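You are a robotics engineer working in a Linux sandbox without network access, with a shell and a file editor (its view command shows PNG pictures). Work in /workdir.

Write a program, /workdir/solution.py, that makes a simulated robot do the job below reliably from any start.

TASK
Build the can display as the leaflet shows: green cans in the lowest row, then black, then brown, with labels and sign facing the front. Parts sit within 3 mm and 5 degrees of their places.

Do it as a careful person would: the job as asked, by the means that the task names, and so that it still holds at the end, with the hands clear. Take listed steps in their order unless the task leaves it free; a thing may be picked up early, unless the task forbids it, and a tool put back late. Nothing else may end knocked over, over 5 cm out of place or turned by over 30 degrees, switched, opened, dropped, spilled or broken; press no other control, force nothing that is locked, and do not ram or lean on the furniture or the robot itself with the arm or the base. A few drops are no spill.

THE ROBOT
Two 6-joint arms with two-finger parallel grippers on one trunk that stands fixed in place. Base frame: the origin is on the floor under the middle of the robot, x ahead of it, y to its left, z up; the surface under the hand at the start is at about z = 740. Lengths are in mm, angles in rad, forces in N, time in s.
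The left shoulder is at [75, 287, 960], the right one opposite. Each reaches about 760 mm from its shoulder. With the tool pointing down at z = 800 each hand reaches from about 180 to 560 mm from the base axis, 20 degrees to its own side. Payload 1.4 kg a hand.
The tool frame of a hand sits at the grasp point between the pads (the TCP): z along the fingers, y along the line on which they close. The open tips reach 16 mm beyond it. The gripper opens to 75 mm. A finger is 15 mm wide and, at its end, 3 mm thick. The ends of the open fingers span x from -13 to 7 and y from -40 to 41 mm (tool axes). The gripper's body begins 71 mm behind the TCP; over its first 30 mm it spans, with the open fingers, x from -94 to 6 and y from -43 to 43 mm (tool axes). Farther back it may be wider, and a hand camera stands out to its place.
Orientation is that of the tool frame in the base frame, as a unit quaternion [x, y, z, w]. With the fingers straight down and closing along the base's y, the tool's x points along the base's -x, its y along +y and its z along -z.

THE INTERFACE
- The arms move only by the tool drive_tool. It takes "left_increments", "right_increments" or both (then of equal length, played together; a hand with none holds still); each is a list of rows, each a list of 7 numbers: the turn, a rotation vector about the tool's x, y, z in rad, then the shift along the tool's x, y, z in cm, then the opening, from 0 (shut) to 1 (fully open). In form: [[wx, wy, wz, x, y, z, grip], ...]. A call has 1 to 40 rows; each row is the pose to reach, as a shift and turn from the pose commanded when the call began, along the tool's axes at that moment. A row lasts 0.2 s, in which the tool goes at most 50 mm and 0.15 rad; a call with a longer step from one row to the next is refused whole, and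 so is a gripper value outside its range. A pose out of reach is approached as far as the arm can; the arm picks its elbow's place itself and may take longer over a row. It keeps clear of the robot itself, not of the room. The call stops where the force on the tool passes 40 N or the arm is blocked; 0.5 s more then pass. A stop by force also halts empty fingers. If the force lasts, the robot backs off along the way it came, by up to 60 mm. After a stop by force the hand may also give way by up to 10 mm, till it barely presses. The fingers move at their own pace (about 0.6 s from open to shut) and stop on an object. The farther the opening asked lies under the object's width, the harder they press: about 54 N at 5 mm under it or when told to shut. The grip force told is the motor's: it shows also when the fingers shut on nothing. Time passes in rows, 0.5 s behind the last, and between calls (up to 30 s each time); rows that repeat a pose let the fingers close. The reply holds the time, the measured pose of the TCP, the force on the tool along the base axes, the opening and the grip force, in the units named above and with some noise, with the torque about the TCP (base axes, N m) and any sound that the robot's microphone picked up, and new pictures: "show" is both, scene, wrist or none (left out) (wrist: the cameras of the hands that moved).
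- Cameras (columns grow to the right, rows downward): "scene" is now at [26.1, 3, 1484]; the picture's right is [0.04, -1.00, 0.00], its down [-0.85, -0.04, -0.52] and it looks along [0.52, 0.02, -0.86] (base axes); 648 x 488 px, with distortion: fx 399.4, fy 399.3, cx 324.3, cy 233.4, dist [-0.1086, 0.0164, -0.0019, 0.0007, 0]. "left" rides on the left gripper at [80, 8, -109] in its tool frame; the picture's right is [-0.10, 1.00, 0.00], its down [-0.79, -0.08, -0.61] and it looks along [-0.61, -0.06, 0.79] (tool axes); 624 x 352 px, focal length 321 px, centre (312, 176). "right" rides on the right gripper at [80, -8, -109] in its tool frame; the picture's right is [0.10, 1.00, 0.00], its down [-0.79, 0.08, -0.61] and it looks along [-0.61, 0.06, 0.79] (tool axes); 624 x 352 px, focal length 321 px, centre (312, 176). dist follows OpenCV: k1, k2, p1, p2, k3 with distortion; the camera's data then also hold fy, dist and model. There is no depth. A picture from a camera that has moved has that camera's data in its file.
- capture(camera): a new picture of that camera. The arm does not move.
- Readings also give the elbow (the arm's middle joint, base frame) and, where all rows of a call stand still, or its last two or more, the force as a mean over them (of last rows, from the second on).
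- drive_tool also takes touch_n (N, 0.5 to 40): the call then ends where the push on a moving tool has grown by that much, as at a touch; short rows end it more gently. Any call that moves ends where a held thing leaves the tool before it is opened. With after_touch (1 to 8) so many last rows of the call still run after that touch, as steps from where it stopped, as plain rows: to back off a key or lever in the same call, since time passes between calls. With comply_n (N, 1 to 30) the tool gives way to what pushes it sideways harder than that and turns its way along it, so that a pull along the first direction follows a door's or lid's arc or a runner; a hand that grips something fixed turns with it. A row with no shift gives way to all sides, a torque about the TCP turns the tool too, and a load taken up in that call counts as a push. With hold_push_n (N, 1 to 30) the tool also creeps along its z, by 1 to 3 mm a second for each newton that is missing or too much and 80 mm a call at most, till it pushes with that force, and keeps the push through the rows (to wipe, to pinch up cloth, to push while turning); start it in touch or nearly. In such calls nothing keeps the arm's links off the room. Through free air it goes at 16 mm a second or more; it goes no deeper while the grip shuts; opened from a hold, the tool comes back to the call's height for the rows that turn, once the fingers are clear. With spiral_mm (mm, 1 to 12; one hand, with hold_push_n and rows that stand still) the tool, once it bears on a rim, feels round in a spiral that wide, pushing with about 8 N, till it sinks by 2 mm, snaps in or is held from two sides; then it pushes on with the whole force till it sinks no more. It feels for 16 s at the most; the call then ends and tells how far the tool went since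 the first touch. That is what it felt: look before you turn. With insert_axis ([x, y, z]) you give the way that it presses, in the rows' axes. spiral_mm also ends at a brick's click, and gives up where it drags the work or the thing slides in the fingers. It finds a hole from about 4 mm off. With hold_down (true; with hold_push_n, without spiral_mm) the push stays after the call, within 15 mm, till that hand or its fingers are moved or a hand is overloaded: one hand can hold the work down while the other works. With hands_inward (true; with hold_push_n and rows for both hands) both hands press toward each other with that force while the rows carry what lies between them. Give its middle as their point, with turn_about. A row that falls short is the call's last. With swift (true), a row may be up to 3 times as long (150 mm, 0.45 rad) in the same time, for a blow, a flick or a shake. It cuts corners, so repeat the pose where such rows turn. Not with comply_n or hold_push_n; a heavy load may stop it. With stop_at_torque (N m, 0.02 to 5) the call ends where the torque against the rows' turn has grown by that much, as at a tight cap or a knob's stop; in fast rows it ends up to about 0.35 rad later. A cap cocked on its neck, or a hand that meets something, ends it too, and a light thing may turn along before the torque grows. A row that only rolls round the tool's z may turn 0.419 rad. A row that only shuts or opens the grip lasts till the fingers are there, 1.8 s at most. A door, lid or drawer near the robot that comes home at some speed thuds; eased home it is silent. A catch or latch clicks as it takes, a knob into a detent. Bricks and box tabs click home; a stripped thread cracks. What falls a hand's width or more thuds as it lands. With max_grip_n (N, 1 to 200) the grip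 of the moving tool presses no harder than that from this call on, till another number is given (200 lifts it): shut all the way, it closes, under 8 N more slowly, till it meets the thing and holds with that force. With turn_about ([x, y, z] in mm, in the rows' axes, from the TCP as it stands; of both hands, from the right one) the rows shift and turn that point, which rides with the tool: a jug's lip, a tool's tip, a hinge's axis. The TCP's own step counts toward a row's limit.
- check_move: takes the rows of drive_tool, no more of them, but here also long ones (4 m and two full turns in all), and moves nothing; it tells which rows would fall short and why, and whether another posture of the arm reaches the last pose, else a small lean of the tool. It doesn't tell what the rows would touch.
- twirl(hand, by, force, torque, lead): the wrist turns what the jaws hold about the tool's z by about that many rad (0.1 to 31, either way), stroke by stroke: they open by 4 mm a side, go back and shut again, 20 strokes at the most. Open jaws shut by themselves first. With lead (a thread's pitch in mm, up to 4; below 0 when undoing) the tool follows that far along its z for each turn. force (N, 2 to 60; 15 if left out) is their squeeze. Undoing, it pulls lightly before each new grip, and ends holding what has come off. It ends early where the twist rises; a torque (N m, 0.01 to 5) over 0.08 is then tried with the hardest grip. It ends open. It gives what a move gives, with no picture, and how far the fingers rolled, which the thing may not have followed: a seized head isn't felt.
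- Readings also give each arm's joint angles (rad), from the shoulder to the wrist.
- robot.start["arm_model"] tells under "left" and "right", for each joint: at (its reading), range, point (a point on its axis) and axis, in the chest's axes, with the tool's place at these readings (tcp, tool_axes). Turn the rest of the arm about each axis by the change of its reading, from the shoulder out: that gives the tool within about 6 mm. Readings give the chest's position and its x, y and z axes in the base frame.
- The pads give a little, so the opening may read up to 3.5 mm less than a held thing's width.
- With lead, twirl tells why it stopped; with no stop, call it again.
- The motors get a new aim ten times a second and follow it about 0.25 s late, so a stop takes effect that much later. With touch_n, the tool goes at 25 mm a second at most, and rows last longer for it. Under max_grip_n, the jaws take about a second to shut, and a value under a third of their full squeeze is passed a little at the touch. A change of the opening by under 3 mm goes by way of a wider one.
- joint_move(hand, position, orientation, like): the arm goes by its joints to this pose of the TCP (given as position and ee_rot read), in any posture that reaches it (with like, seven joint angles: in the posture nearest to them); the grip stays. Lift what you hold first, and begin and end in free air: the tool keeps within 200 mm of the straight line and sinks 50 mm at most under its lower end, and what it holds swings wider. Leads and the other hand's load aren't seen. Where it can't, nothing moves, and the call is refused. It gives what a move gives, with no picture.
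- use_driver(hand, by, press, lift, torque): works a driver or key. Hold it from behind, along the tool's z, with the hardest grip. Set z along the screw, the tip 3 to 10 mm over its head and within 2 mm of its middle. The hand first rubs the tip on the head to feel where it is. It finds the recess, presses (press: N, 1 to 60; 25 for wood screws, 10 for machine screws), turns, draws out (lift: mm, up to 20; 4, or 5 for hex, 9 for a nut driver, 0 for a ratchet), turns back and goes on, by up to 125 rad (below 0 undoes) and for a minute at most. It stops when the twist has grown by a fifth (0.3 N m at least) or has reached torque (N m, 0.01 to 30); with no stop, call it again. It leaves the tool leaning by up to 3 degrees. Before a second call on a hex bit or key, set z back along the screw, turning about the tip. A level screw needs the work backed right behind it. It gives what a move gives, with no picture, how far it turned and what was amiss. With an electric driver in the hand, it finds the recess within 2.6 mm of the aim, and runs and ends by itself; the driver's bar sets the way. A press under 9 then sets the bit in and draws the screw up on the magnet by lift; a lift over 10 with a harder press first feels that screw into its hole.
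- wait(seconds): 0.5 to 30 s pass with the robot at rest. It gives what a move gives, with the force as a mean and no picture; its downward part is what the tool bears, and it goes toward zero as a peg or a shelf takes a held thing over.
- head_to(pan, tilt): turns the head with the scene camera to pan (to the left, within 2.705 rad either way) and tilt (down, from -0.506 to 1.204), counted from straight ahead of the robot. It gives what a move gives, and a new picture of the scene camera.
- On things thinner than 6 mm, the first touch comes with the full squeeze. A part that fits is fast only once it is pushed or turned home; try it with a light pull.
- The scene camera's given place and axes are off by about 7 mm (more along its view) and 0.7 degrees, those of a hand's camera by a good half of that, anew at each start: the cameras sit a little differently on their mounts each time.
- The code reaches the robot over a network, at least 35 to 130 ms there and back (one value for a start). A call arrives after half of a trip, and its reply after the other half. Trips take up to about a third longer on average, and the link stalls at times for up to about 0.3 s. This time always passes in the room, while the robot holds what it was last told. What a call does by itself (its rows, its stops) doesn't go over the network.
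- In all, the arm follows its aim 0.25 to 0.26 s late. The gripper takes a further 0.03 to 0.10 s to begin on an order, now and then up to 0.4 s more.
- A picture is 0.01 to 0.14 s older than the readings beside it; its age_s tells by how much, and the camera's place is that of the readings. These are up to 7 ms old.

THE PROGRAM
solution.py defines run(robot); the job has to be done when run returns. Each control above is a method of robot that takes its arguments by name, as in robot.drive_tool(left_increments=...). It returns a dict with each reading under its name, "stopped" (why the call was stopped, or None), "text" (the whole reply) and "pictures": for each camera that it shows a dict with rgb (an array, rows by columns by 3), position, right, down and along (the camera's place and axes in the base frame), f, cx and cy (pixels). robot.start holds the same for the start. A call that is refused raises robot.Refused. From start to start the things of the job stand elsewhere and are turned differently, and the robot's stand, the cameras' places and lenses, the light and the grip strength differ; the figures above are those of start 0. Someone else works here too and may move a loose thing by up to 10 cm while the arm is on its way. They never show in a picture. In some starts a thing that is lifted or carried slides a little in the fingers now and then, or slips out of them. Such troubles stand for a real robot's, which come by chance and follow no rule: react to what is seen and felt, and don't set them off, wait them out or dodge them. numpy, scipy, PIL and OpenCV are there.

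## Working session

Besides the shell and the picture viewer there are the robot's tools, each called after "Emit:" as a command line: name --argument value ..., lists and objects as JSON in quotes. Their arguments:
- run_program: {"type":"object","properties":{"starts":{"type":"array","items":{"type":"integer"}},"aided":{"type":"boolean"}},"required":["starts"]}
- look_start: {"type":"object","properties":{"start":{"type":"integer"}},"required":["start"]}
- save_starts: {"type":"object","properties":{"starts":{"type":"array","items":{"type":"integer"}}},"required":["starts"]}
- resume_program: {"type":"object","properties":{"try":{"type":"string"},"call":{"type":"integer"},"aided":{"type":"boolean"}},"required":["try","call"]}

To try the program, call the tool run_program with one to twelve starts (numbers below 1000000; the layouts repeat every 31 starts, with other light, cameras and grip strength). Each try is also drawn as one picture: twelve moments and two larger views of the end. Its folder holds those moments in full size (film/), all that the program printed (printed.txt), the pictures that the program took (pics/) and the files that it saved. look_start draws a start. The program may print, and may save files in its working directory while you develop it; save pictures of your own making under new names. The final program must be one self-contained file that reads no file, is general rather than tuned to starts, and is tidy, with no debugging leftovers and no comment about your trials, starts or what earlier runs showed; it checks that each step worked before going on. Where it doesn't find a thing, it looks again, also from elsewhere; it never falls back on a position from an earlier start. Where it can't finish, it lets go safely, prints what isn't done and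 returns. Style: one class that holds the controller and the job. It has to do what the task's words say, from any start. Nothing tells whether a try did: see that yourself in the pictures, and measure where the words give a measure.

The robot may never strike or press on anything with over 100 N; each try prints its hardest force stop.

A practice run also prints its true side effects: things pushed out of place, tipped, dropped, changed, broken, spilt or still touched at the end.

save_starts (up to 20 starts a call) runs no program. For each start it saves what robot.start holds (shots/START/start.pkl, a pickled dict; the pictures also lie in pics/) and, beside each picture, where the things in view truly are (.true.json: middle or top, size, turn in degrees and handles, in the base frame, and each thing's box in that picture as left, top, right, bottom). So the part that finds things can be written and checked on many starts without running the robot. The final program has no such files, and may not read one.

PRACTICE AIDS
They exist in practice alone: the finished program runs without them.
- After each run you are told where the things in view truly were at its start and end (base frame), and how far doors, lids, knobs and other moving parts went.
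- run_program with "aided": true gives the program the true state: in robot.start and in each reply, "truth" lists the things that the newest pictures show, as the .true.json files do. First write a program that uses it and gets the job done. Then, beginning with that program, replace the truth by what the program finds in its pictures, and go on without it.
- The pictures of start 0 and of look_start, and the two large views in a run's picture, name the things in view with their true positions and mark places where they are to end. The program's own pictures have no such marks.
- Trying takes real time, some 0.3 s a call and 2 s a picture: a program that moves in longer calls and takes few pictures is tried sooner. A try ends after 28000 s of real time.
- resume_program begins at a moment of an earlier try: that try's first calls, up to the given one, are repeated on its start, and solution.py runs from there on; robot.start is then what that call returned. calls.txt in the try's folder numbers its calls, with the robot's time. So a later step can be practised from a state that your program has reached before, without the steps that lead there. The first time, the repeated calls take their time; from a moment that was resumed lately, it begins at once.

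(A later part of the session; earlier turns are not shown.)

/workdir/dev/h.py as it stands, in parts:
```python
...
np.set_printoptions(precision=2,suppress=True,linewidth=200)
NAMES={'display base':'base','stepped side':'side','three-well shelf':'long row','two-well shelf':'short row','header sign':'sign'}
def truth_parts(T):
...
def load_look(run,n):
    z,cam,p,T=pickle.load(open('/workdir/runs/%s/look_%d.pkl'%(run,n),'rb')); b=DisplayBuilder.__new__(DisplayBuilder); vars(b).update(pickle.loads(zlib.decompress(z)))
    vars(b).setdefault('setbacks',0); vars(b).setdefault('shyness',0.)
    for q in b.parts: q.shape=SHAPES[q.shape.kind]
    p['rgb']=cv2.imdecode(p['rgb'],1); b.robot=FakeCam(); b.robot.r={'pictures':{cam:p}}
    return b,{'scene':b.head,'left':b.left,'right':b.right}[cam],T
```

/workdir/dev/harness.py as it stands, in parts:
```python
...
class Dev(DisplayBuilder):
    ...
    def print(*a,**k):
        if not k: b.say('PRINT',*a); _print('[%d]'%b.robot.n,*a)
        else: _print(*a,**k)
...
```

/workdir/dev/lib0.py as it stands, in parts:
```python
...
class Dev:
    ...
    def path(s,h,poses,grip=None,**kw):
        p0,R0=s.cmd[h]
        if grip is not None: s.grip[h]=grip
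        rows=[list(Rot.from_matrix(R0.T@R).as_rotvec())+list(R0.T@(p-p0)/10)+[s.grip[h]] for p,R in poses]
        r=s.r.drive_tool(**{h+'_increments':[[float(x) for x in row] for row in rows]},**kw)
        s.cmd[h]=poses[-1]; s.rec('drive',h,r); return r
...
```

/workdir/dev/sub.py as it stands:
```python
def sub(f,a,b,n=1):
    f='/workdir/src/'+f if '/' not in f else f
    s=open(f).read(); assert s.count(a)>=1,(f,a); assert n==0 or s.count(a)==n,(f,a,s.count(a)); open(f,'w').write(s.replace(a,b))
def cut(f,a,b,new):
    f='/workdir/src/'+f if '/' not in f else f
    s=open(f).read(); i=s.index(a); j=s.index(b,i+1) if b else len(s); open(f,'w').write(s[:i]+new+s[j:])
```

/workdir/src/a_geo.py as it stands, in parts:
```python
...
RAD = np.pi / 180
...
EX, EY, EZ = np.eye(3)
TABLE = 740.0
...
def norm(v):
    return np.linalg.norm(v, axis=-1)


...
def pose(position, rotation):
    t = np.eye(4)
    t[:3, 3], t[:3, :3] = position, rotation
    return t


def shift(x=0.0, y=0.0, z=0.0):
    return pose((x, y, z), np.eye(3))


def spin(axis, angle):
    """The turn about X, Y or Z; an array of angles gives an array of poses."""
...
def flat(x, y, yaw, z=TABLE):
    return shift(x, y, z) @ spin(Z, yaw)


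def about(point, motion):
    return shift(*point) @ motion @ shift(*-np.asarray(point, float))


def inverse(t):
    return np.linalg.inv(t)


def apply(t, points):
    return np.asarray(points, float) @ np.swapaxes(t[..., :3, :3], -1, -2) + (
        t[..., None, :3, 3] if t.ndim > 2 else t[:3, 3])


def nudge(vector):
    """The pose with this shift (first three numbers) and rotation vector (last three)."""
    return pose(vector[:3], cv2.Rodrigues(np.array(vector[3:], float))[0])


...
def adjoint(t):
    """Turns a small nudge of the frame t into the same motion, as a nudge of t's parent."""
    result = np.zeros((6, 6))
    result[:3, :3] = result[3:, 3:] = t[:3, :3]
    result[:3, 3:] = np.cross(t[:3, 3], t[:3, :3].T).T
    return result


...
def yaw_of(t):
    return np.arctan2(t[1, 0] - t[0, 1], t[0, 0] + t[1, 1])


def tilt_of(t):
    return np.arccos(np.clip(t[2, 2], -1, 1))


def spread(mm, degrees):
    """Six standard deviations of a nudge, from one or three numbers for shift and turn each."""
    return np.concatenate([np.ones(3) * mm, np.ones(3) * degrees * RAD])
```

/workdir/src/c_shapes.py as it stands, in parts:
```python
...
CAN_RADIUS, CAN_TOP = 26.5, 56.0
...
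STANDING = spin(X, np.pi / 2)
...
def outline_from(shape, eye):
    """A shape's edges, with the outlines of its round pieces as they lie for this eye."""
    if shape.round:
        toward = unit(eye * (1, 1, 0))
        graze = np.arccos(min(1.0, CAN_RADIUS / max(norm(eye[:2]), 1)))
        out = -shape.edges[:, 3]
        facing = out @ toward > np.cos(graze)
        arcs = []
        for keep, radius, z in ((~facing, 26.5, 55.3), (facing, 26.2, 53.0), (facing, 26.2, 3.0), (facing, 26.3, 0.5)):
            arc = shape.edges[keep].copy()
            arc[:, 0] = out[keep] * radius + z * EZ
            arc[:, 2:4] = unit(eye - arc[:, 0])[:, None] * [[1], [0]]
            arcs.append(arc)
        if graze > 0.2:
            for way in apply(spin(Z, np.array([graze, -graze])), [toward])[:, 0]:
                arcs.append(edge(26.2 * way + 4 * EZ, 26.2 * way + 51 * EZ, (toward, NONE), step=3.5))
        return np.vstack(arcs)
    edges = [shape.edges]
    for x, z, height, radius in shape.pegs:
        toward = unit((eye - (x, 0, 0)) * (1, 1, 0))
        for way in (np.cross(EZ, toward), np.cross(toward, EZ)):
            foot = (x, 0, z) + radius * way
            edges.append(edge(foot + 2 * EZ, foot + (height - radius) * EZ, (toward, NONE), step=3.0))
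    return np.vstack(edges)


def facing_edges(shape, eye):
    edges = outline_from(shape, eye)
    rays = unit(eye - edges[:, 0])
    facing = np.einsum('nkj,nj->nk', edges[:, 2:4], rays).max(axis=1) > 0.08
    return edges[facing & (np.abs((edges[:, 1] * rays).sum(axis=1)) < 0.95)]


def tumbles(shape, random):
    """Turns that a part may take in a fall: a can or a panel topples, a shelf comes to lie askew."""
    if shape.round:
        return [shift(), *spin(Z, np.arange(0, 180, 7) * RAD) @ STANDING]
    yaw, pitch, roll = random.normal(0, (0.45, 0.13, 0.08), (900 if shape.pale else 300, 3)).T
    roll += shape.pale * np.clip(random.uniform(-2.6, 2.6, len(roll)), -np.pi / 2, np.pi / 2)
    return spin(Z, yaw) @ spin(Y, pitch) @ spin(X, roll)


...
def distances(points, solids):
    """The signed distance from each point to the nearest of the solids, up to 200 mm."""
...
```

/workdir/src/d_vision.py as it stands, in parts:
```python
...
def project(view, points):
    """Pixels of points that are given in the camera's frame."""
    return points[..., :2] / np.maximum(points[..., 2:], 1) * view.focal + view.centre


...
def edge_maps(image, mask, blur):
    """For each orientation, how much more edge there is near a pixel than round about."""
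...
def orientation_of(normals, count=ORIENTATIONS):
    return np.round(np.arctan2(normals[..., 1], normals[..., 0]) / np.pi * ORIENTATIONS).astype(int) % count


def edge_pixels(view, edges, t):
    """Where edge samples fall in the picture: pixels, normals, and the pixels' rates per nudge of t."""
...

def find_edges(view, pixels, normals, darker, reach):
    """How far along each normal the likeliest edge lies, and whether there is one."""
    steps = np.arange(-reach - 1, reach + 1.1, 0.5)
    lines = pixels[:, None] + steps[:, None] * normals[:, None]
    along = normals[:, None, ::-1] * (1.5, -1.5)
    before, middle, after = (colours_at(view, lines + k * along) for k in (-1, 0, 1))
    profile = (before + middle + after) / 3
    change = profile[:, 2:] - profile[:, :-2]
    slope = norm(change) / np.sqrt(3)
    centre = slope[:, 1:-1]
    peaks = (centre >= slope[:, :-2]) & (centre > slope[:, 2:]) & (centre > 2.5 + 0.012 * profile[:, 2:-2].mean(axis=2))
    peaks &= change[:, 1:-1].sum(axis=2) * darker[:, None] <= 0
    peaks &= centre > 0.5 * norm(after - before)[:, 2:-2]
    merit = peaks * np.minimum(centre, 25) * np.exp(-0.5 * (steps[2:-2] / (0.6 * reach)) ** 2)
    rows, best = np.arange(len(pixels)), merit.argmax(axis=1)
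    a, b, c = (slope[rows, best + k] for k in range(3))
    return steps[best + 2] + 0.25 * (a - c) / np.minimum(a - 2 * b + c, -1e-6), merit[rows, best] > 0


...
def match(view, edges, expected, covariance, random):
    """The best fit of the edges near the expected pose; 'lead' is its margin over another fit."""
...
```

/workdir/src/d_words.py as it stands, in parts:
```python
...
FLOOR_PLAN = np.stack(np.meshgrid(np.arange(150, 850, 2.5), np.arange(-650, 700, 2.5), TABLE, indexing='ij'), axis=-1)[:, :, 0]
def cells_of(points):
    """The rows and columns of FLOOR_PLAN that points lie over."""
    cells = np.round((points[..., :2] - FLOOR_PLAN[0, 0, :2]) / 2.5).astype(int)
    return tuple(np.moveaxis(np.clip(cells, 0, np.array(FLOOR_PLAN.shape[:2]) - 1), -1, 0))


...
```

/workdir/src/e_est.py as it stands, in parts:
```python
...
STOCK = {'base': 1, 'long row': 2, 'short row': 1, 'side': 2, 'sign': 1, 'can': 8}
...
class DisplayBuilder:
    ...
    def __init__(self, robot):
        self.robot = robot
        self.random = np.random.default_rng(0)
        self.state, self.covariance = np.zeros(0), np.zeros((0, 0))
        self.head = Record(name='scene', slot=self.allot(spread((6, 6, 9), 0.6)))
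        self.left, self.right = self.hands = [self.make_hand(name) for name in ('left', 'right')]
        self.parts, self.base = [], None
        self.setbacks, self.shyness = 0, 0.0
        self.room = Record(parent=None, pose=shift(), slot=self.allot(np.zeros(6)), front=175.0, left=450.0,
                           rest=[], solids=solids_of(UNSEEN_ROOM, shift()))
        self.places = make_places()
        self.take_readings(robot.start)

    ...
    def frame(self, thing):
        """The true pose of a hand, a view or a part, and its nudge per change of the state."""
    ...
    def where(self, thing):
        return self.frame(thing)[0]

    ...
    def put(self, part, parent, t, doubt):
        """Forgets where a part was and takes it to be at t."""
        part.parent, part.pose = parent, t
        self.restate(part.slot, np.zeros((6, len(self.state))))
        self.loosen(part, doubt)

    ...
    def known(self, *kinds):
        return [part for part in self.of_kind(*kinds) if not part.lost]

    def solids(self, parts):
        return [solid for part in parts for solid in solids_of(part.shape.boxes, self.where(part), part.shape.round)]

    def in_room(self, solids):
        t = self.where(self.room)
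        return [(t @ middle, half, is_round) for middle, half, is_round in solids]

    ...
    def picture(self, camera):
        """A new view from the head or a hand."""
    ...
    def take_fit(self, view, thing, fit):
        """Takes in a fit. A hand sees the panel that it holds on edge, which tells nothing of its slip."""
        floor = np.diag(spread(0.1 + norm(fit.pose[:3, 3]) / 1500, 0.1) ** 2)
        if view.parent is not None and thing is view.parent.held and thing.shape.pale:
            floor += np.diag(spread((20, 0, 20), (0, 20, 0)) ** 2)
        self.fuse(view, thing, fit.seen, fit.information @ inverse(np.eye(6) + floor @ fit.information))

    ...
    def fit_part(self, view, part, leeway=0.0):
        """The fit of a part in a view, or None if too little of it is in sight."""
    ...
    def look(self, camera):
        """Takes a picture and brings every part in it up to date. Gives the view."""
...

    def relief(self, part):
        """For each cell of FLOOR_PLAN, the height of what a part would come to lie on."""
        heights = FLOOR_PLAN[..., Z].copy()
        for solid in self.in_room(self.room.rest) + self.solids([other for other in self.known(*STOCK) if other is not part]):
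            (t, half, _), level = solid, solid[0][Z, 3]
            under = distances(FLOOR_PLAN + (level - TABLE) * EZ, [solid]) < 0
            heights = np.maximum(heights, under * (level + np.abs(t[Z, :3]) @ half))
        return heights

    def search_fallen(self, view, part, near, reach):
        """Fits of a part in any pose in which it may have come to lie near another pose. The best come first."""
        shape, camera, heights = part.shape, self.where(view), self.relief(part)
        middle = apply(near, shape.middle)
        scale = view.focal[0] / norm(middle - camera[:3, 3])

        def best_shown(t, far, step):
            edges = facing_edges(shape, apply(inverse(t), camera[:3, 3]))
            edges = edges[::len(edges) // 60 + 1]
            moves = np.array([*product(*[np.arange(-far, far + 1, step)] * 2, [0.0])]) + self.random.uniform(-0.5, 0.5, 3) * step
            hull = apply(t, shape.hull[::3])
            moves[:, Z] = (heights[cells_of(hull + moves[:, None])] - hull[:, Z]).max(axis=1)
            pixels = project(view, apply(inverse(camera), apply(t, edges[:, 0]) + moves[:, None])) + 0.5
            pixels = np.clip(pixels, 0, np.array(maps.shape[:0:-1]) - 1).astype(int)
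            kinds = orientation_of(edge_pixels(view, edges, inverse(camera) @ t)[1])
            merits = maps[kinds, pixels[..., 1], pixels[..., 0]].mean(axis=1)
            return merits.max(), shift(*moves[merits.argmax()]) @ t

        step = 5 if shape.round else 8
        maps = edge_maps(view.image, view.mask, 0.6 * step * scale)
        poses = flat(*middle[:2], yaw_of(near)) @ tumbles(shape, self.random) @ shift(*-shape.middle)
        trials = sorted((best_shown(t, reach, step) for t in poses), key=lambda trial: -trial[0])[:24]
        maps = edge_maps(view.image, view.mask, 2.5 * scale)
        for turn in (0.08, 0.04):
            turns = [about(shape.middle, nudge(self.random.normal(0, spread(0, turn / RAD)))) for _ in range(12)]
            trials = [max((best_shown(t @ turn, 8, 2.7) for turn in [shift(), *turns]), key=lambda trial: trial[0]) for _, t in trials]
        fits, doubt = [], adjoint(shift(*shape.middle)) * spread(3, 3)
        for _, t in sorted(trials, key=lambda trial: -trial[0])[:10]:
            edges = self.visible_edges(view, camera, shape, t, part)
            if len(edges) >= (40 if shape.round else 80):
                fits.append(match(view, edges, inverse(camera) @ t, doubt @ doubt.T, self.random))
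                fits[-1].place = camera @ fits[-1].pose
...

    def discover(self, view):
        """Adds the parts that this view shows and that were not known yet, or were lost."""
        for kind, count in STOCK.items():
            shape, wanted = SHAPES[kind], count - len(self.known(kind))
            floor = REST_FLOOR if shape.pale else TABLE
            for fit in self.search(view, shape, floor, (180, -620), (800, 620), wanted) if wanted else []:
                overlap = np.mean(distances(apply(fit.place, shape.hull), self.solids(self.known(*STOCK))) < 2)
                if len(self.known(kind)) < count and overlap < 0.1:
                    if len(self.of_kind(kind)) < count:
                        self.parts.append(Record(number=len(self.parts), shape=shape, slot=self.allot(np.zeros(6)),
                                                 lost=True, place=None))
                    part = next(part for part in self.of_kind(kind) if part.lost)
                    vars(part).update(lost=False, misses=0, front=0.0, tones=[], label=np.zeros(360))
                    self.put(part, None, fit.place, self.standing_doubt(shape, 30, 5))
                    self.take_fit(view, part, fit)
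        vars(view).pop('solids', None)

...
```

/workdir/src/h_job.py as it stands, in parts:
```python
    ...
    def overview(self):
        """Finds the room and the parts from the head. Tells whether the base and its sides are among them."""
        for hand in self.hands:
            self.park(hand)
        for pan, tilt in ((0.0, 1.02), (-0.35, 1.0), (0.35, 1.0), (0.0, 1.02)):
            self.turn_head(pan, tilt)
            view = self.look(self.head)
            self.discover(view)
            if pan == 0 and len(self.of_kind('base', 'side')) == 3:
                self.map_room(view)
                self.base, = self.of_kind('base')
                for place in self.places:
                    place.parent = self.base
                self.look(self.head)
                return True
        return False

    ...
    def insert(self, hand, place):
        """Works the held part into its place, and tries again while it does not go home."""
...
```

View /workdir/dev/a.png

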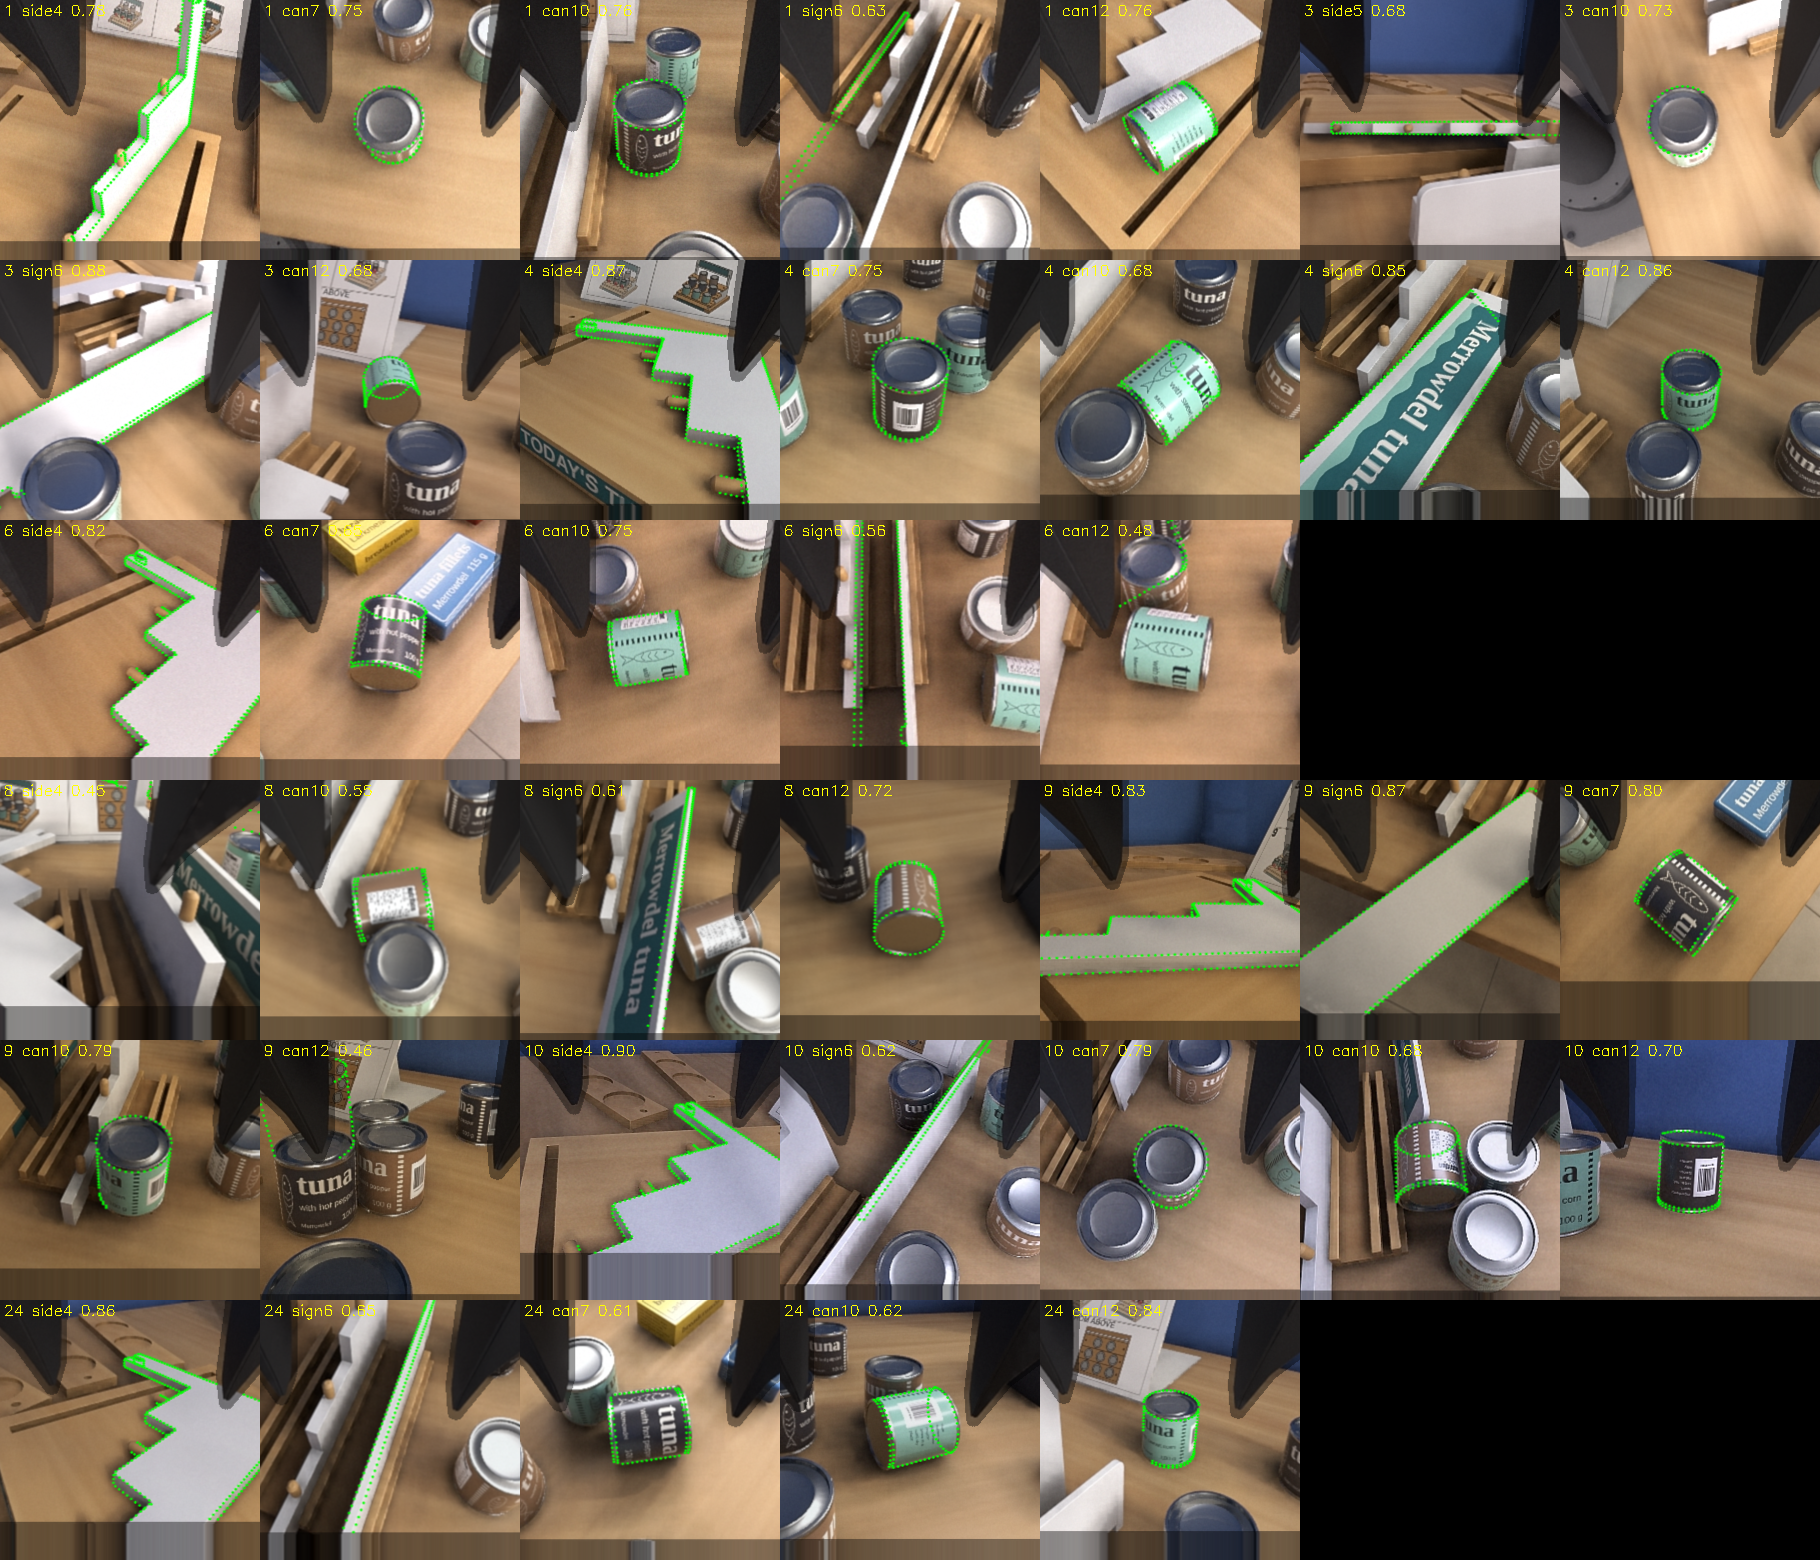

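```bash
cd /workdir; cat > /tmp/e.py <<'EOF'
import sys; sys.path.insert(0,'/workdir/dev')
from sub import *
sub('c_shapes.py',"""        arcs = []
        for keep, radius, z in ((~facing, 26.5, 55.3), (facing, 26.2, 53.0), (facing, 26.2, 3.0), (facing, 26.3, 0.5)):
""","""        arcs = []
        for keep, radius, z in ((~facing & (eye[Z] > CAN_TOP), 26.5, 55.3), (~facing & (eye[Z] < 0), 26.3, 0.5),
                                (facing, 26.2, 53.0), (facing, 26.2, 3.0), (facing, 26.3, 0.5)):
""")
sub('c_shapes.py',"return [shift(), *spin(Z, np.arange(0, 180, 7) * RAD) @ STANDING]","return np.array([shift(), *spin(Z, np.arange(0, 180, 7) * RAD) @ STANDING])")
cut('e_est.py',"    def relief(self, part):","    def discover(self, view):",'''    def relief(self, part):
        """For each cell of FLOOR_PLAN, about the height at which a part would come to lie."""
        heights = FLOOR_PLAN[..., Z]
        rest = [(shift(z=-6) @ t, *more) for t, *more in self.in_room(self.room.rest)]
        for t, half, is_round in rest + self.solids([other for other in self.known(*STOCK) if other is not part]):
            under = distances(FLOOR_PLAN + (t[Z, 3] - TABLE) * EZ, [(t, half, is_round)]) < 0
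            heights = np.maximum(heights, under * (t[Z, 3] + np.abs(t[Z, :3]) @ half))
        return heights

    def fallen_poses(self, views, part, near, reach):
        """The poses in which a part may have come to lie near another pose, the best shown first."""
        shape, heights, middle = part.shape, self.relief(part), apply(near, part.shape.middle)
        cameras = [self.where(view) for view in views]

        def maps_for(mm):
            for view, camera in zip(views, cameras):
                blur = mm * view.focal[0] / norm(middle - camera[:3, 3])
                old = edge_maps(self.backdrop, view.mask, blur).clip(0) if view.parent is None else 0
                yield edge_maps(view.image, view.mask, blur) - 0.6 * old

        def settle(t, far, step):
            moves = np.array([*product(*[np.arange(-far, far + 1, step)] * 2, [0])]) + self.random.uniform(-0.5, 0.5, 3) * step
            hull = apply(t, shape.hull[::3])
            moves[:, Z] = (heights[cells_of(hull + moves[:, None])] - hull[:, Z]).max(axis=1)
            merits = sum(merits_of(view, own, shape, inverse(camera) @ t, moves @ camera[:3, :3])
                         for view, own, camera in zip(views, maps, cameras))
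            return Record(merit=merits.max(), pose=shift(*moves[merits.argmax()]) @ t)

        def ranked(trials):
            return sorted(trials, key=lambda trial: -trial.merit)

        grid = 5 if shape.round else 8
        maps = list(maps_for(0.6 * grid))
        poses = flat(*middle[:2], yaw_of(near)) @ tumbles(shape, self.random) @ shift(*-shape.middle)
        trials = ranked(settle(t, reach, grid) for t in [near, *poses])[:24]
        maps = list(maps_for(2.5))
        for degrees in (4.5, 2.3):
            turns = [about(shape.middle, nudge(self.random.normal(0, spread(0, degrees * (i > 0))))) for i in range(13)]
            trials = ranked(ranked(settle(trial.pose @ turn, 8, 2.7) for turn in turns)[0] for trial in trials)
        return [trial.pose for trial in trials]

    def find_fallen(self, overhead, close, part, near):
        """Looks in two views at once for a part that has fallen near a pose. Tells whether it was found."""
        doubt, best = adjoint(shift(*part.shape.middle)) * spread(4, 3), (0, None)
        for t in self.fallen_poses([overhead, close], part, near, 50)[:8]:
            self.put(part, None, t, np.zeros(6))
            self.covariance[np.ix_(part.slot, part.slot)] = doubt @ doubt.T
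            fits = [self.fit_part(view, part) for view in (close, overhead)]
            if fits[0] and fits[0].share > 0.53 and fits[0].count > 45:
                best = max(best, (fits[0].share + (fits[1].share if fits[1] else 0.45), t), key=lambda entry: entry[0])
        if best[1] is None:
            return False
        self.put(part, None, best[1], np.zeros(6))
        self.covariance[np.ix_(part.slot, part.slot)] = doubt @ doubt.T
        for view in (close, overhead):
            fit = self.fit_part(view, part)
            if fit and fit.share > 0.53:
                self.take_fit(view, part, fit)
        return True

''')
sub('d_vision.py',"def find_edges(",'''def merits_of(view, maps, shape, t, moves):
    """How much edge lies under the outline of a shape at t, for each shift of it in the camera's frame."""
    edges = facing_edges(shape, inverse(t)[:3, 3])
    edges = edges[::len(edges) // 60 + 1]
    pixels = project(view, apply(t, edges[:, 0]) + moves[:, None]) + 0.5
    pixels = np.clip(pixels, 0, np.array(maps.shape[:0:-1]) - 1).astype(int)
    return maps[orientation_of(edge_pixels(view, edges, t)[1]), pixels[..., 1], pixels[..., 0]].mean(axis=1)


def find_edges(''')
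sub('h_job.py',"                self.look(self.head)\n                return True","                self.backdrop = self.look(self.head).image\n                return True")
sub('e_est.py',"self.parts, self.base = [], None","self.parts, self.base, self.backdrop = [], None, None")
EOF
python3 /tmp/e.py; cat > dev/fl.py <<'EOF'
import sys,re; sys.path.insert(0,'/workdir/dev')
from h import *
ims=[]; kinds=sys.argv[1]
for s in map(int,sys.argv[2:]):
    run='034_start%d'%s; L=open('runs/%s/log.txt'%run).read(); found={}
    n0=[n for n in range(3,12) if os.path.exists('runs/%s/look_%d.pkl'%(run,n)) and load_look(run,n)[1].name=='scene'][-1]
    b,c,T=load_look(run,n0); back=b.picture(c).image
    for name,n,tr,m in re.findall(r'HEAD (\w+) (\d+)\n.*TRUTH (.*)\n(?:.*look.*\n)*.*WRIST \w+ (\d+)',L):
        tr=eval(tr); b,c,T=load_look(run,int(n)); k=int(re.sub(r'\D','',name)); p=b.parts[k]; b.backdrop=back
        def prep(b):
            b.backdrop=back
            for j,t in found.items(): b.put(b.parts[j],None,t,spread(3,2)); b.parts[j].lost=False
        prep(b); ov=b.look(c); base=[t for t in T if t['name']=='display base']; off=(b.where(b.base)[:3,3]-base[0]['centre'])*(1,1,0)
        if not re.match(kinds,name): continue
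        w=p.shape.boxes.reshape(-1,3); mid=(w.min(0)+w.max(0))/2
        def err(t): return '%.0f/%.0f'%(norm(apply(t,mid)-off-tr['centre']),tilt_of(t)/RAD)
        t0=time.time(); hints=[]
        for t in b.fallen_poses([ov],p,b.where(p),250 if p.shape.round else 130):
            if all(norm(apply(t,mid)-apply(o,mid))>50 for o in hints): hints.append(t)
        hint=min(hints[:4],key=lambda t:norm(apply(t,mid)-off-tr['centre']))
        b2,c2,T=load_look(run,int(m)); prep(b2); cl=b2.look(c2); p=b2.parts[k]; ov.solids=cl.solids
        ok=b2.find_fallen(ov,cl,p,hint); f=b2.fit_part(cl,p)
        print(s,name,'tilt',tr['tilt'],'%.0fs'%(time.time()-t0),'hints',*map(err,hints[:4]),'=>',ok and err(b2.where(p)),f and '%.2f'%f.share,flush=True)
        if ok: found[k]=b2.where(p)
EOF
export OMP_NUM_THREADS=1; (python3 dev/fl.py . 1 3 4 6 > /tmp/o1 2>&1 & python3 dev/fl.py . 8 9 10 24 > /tmp/o2 2>&1; wait); cat /tmp/o1 /tmp/o2
```

```text
1 side4 tilt 0 19s hints 7/4 83/2 157/97 86/17 => 1/0 0.78
1 can7 tilt 0 6s hints 2/4 306/90 321/91 300/94 => 2/1 0.77
1 can10 tilt 0 6s hints 244/5 211/91 197/91 5/92 => 3/0 0.77
1 long1 tilt 4 7s hints 3/4 => 1/4 0.93
1 sign6 tilt 10 14s hints 169/72 19/24 189/83 56/27 => 4/8 0.89
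1 can12 tilt 90 6s hints 75/99 2/98 209/81 196/90 => 3/92 0.73
3 side5 tilt 72 18s hints 8/72 118/20 => 3/72 0.75
3 can10 tilt 0 5s hints 157/89 224/100 249/97 131/5 => 132/2 0.86
3 long1 tilt 11 6s hints 1/12 167/10 => 2/11 0.91
3 sign6 tilt 90 14s hints 10/107 67/10 193/3 180/66 => 2/89 0.74
3 can12 tilt 90 6s hints 288/90 4/87 364/96 353/92 => 2/90 0.78
4 side4 tilt 90 17s hints 3/92 => 1/90 0.87
4 can7 tilt 0 6s hints 2/4 131/89 335/80 304/97 => 3/1 0.77
4 can10 tilt 90 5s hints 320/84 14/79 140/5 70/87 => 2/88 0.68
4 long1 tilt 25 6s hints 3/18 68/29 => 4/15 0.69
4 sign6 tilt 90 14s hints 48/16 185/10 202/85 41/13 => 1/91 0.94
4 can12 tilt 0 5s hints 346/84 16/89 => 3/1 0.89
6 side4 tilt 90 16s hints 10/89 => 1/90 0.80
6 can7 tilt 90 5s hints 4/82 439/86 463/89 156/93 => 2/88 0.67
6 can10 tilt 90 5s hints 345/85 3/91 127/84 347/95 => 1/89 0.82
6 long1 tilt 10 8s hints 4/11 => 1/10 0.88
6 sign6 tilt 0 15s hints 17/22 43/14 90/78 60/40 => 21/10 0.68
6 can12 tilt 90 5s hints 65/94 310/86 196/3 124/88 => False 0.12
8 side4 tilt 91 19s hints 52/91 => 53/91 0.83
8 can10 tilt 90 5s hints 224/89 51/92 279/93 170/96 => 7/94 0.67
8 long1 tilt 0 8s hints 7/3 => 2/0 0.94
8 sign6 tilt 44 16s hints 177/86 193/86 171/83 182/33 => False 0.25
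8 can12 tilt 90 6s hints 438/88 12/94 61/83 335/101 => 3/89 0.71
9 side4 tilt 90 18s hints 7/89 => 2/90 0.82
9 sign6 tilt 84 13s hints 14/79 260/18 70/7 217/9 => 5/81 0.88
9 can7 tilt 90 5s hints 261/87 6/84 350/83 321/12 => 7/88 0.80
9 can10 tilt 0 6s hints 7/2 239/84 179/98 286/94 => 3/0 0.79
9 long1 tilt 4 7s hints 6/6 => 2/4 0.87
9 can12 tilt 0 5s hints 263/94 256/5 319/95 56/95 => 3/7 0.63
10 side4 tilt 90 17s hints 4/93 => 2/90 0.90
10 sign6 tilt 0 14s hints 24/19 173/12 67/52 => 1/0 0.92
10 can7 tilt 0 6s hints 281/85 5/6 52/88 221/88 => 2/2 0.81
10 can10 tilt 90 6s hints 306/85 245/87 86/98 369/98 => False 0.32
10 long1 tilt 26 7s hints 4/11 => 5/19 0.70
10 can12 tilt 180 5s hints 3/6 57/93 350/95 => 5/1 0.69
24 side4 tilt 90 16s hints 1/93 => 1/90 0.85
24 sign6 tilt 0 13s hints 13/18 80/100 130/93 90/100 => 11/19 0.61
24 can7 tilt 90 5s hints 406/82 14/79 82/3 206/92 => 5/89 0.65
24 can10 tilt 90 5s hints 3/87 186/88 51/89 209/93 => 4/90 0.79
24 long1 tilt 7 7s hints 5/9 => 2/7 0.89
24 can12 tilt 0 5s hints 364/87 236/87 5/102 337/85 => 4/0 0.81
```

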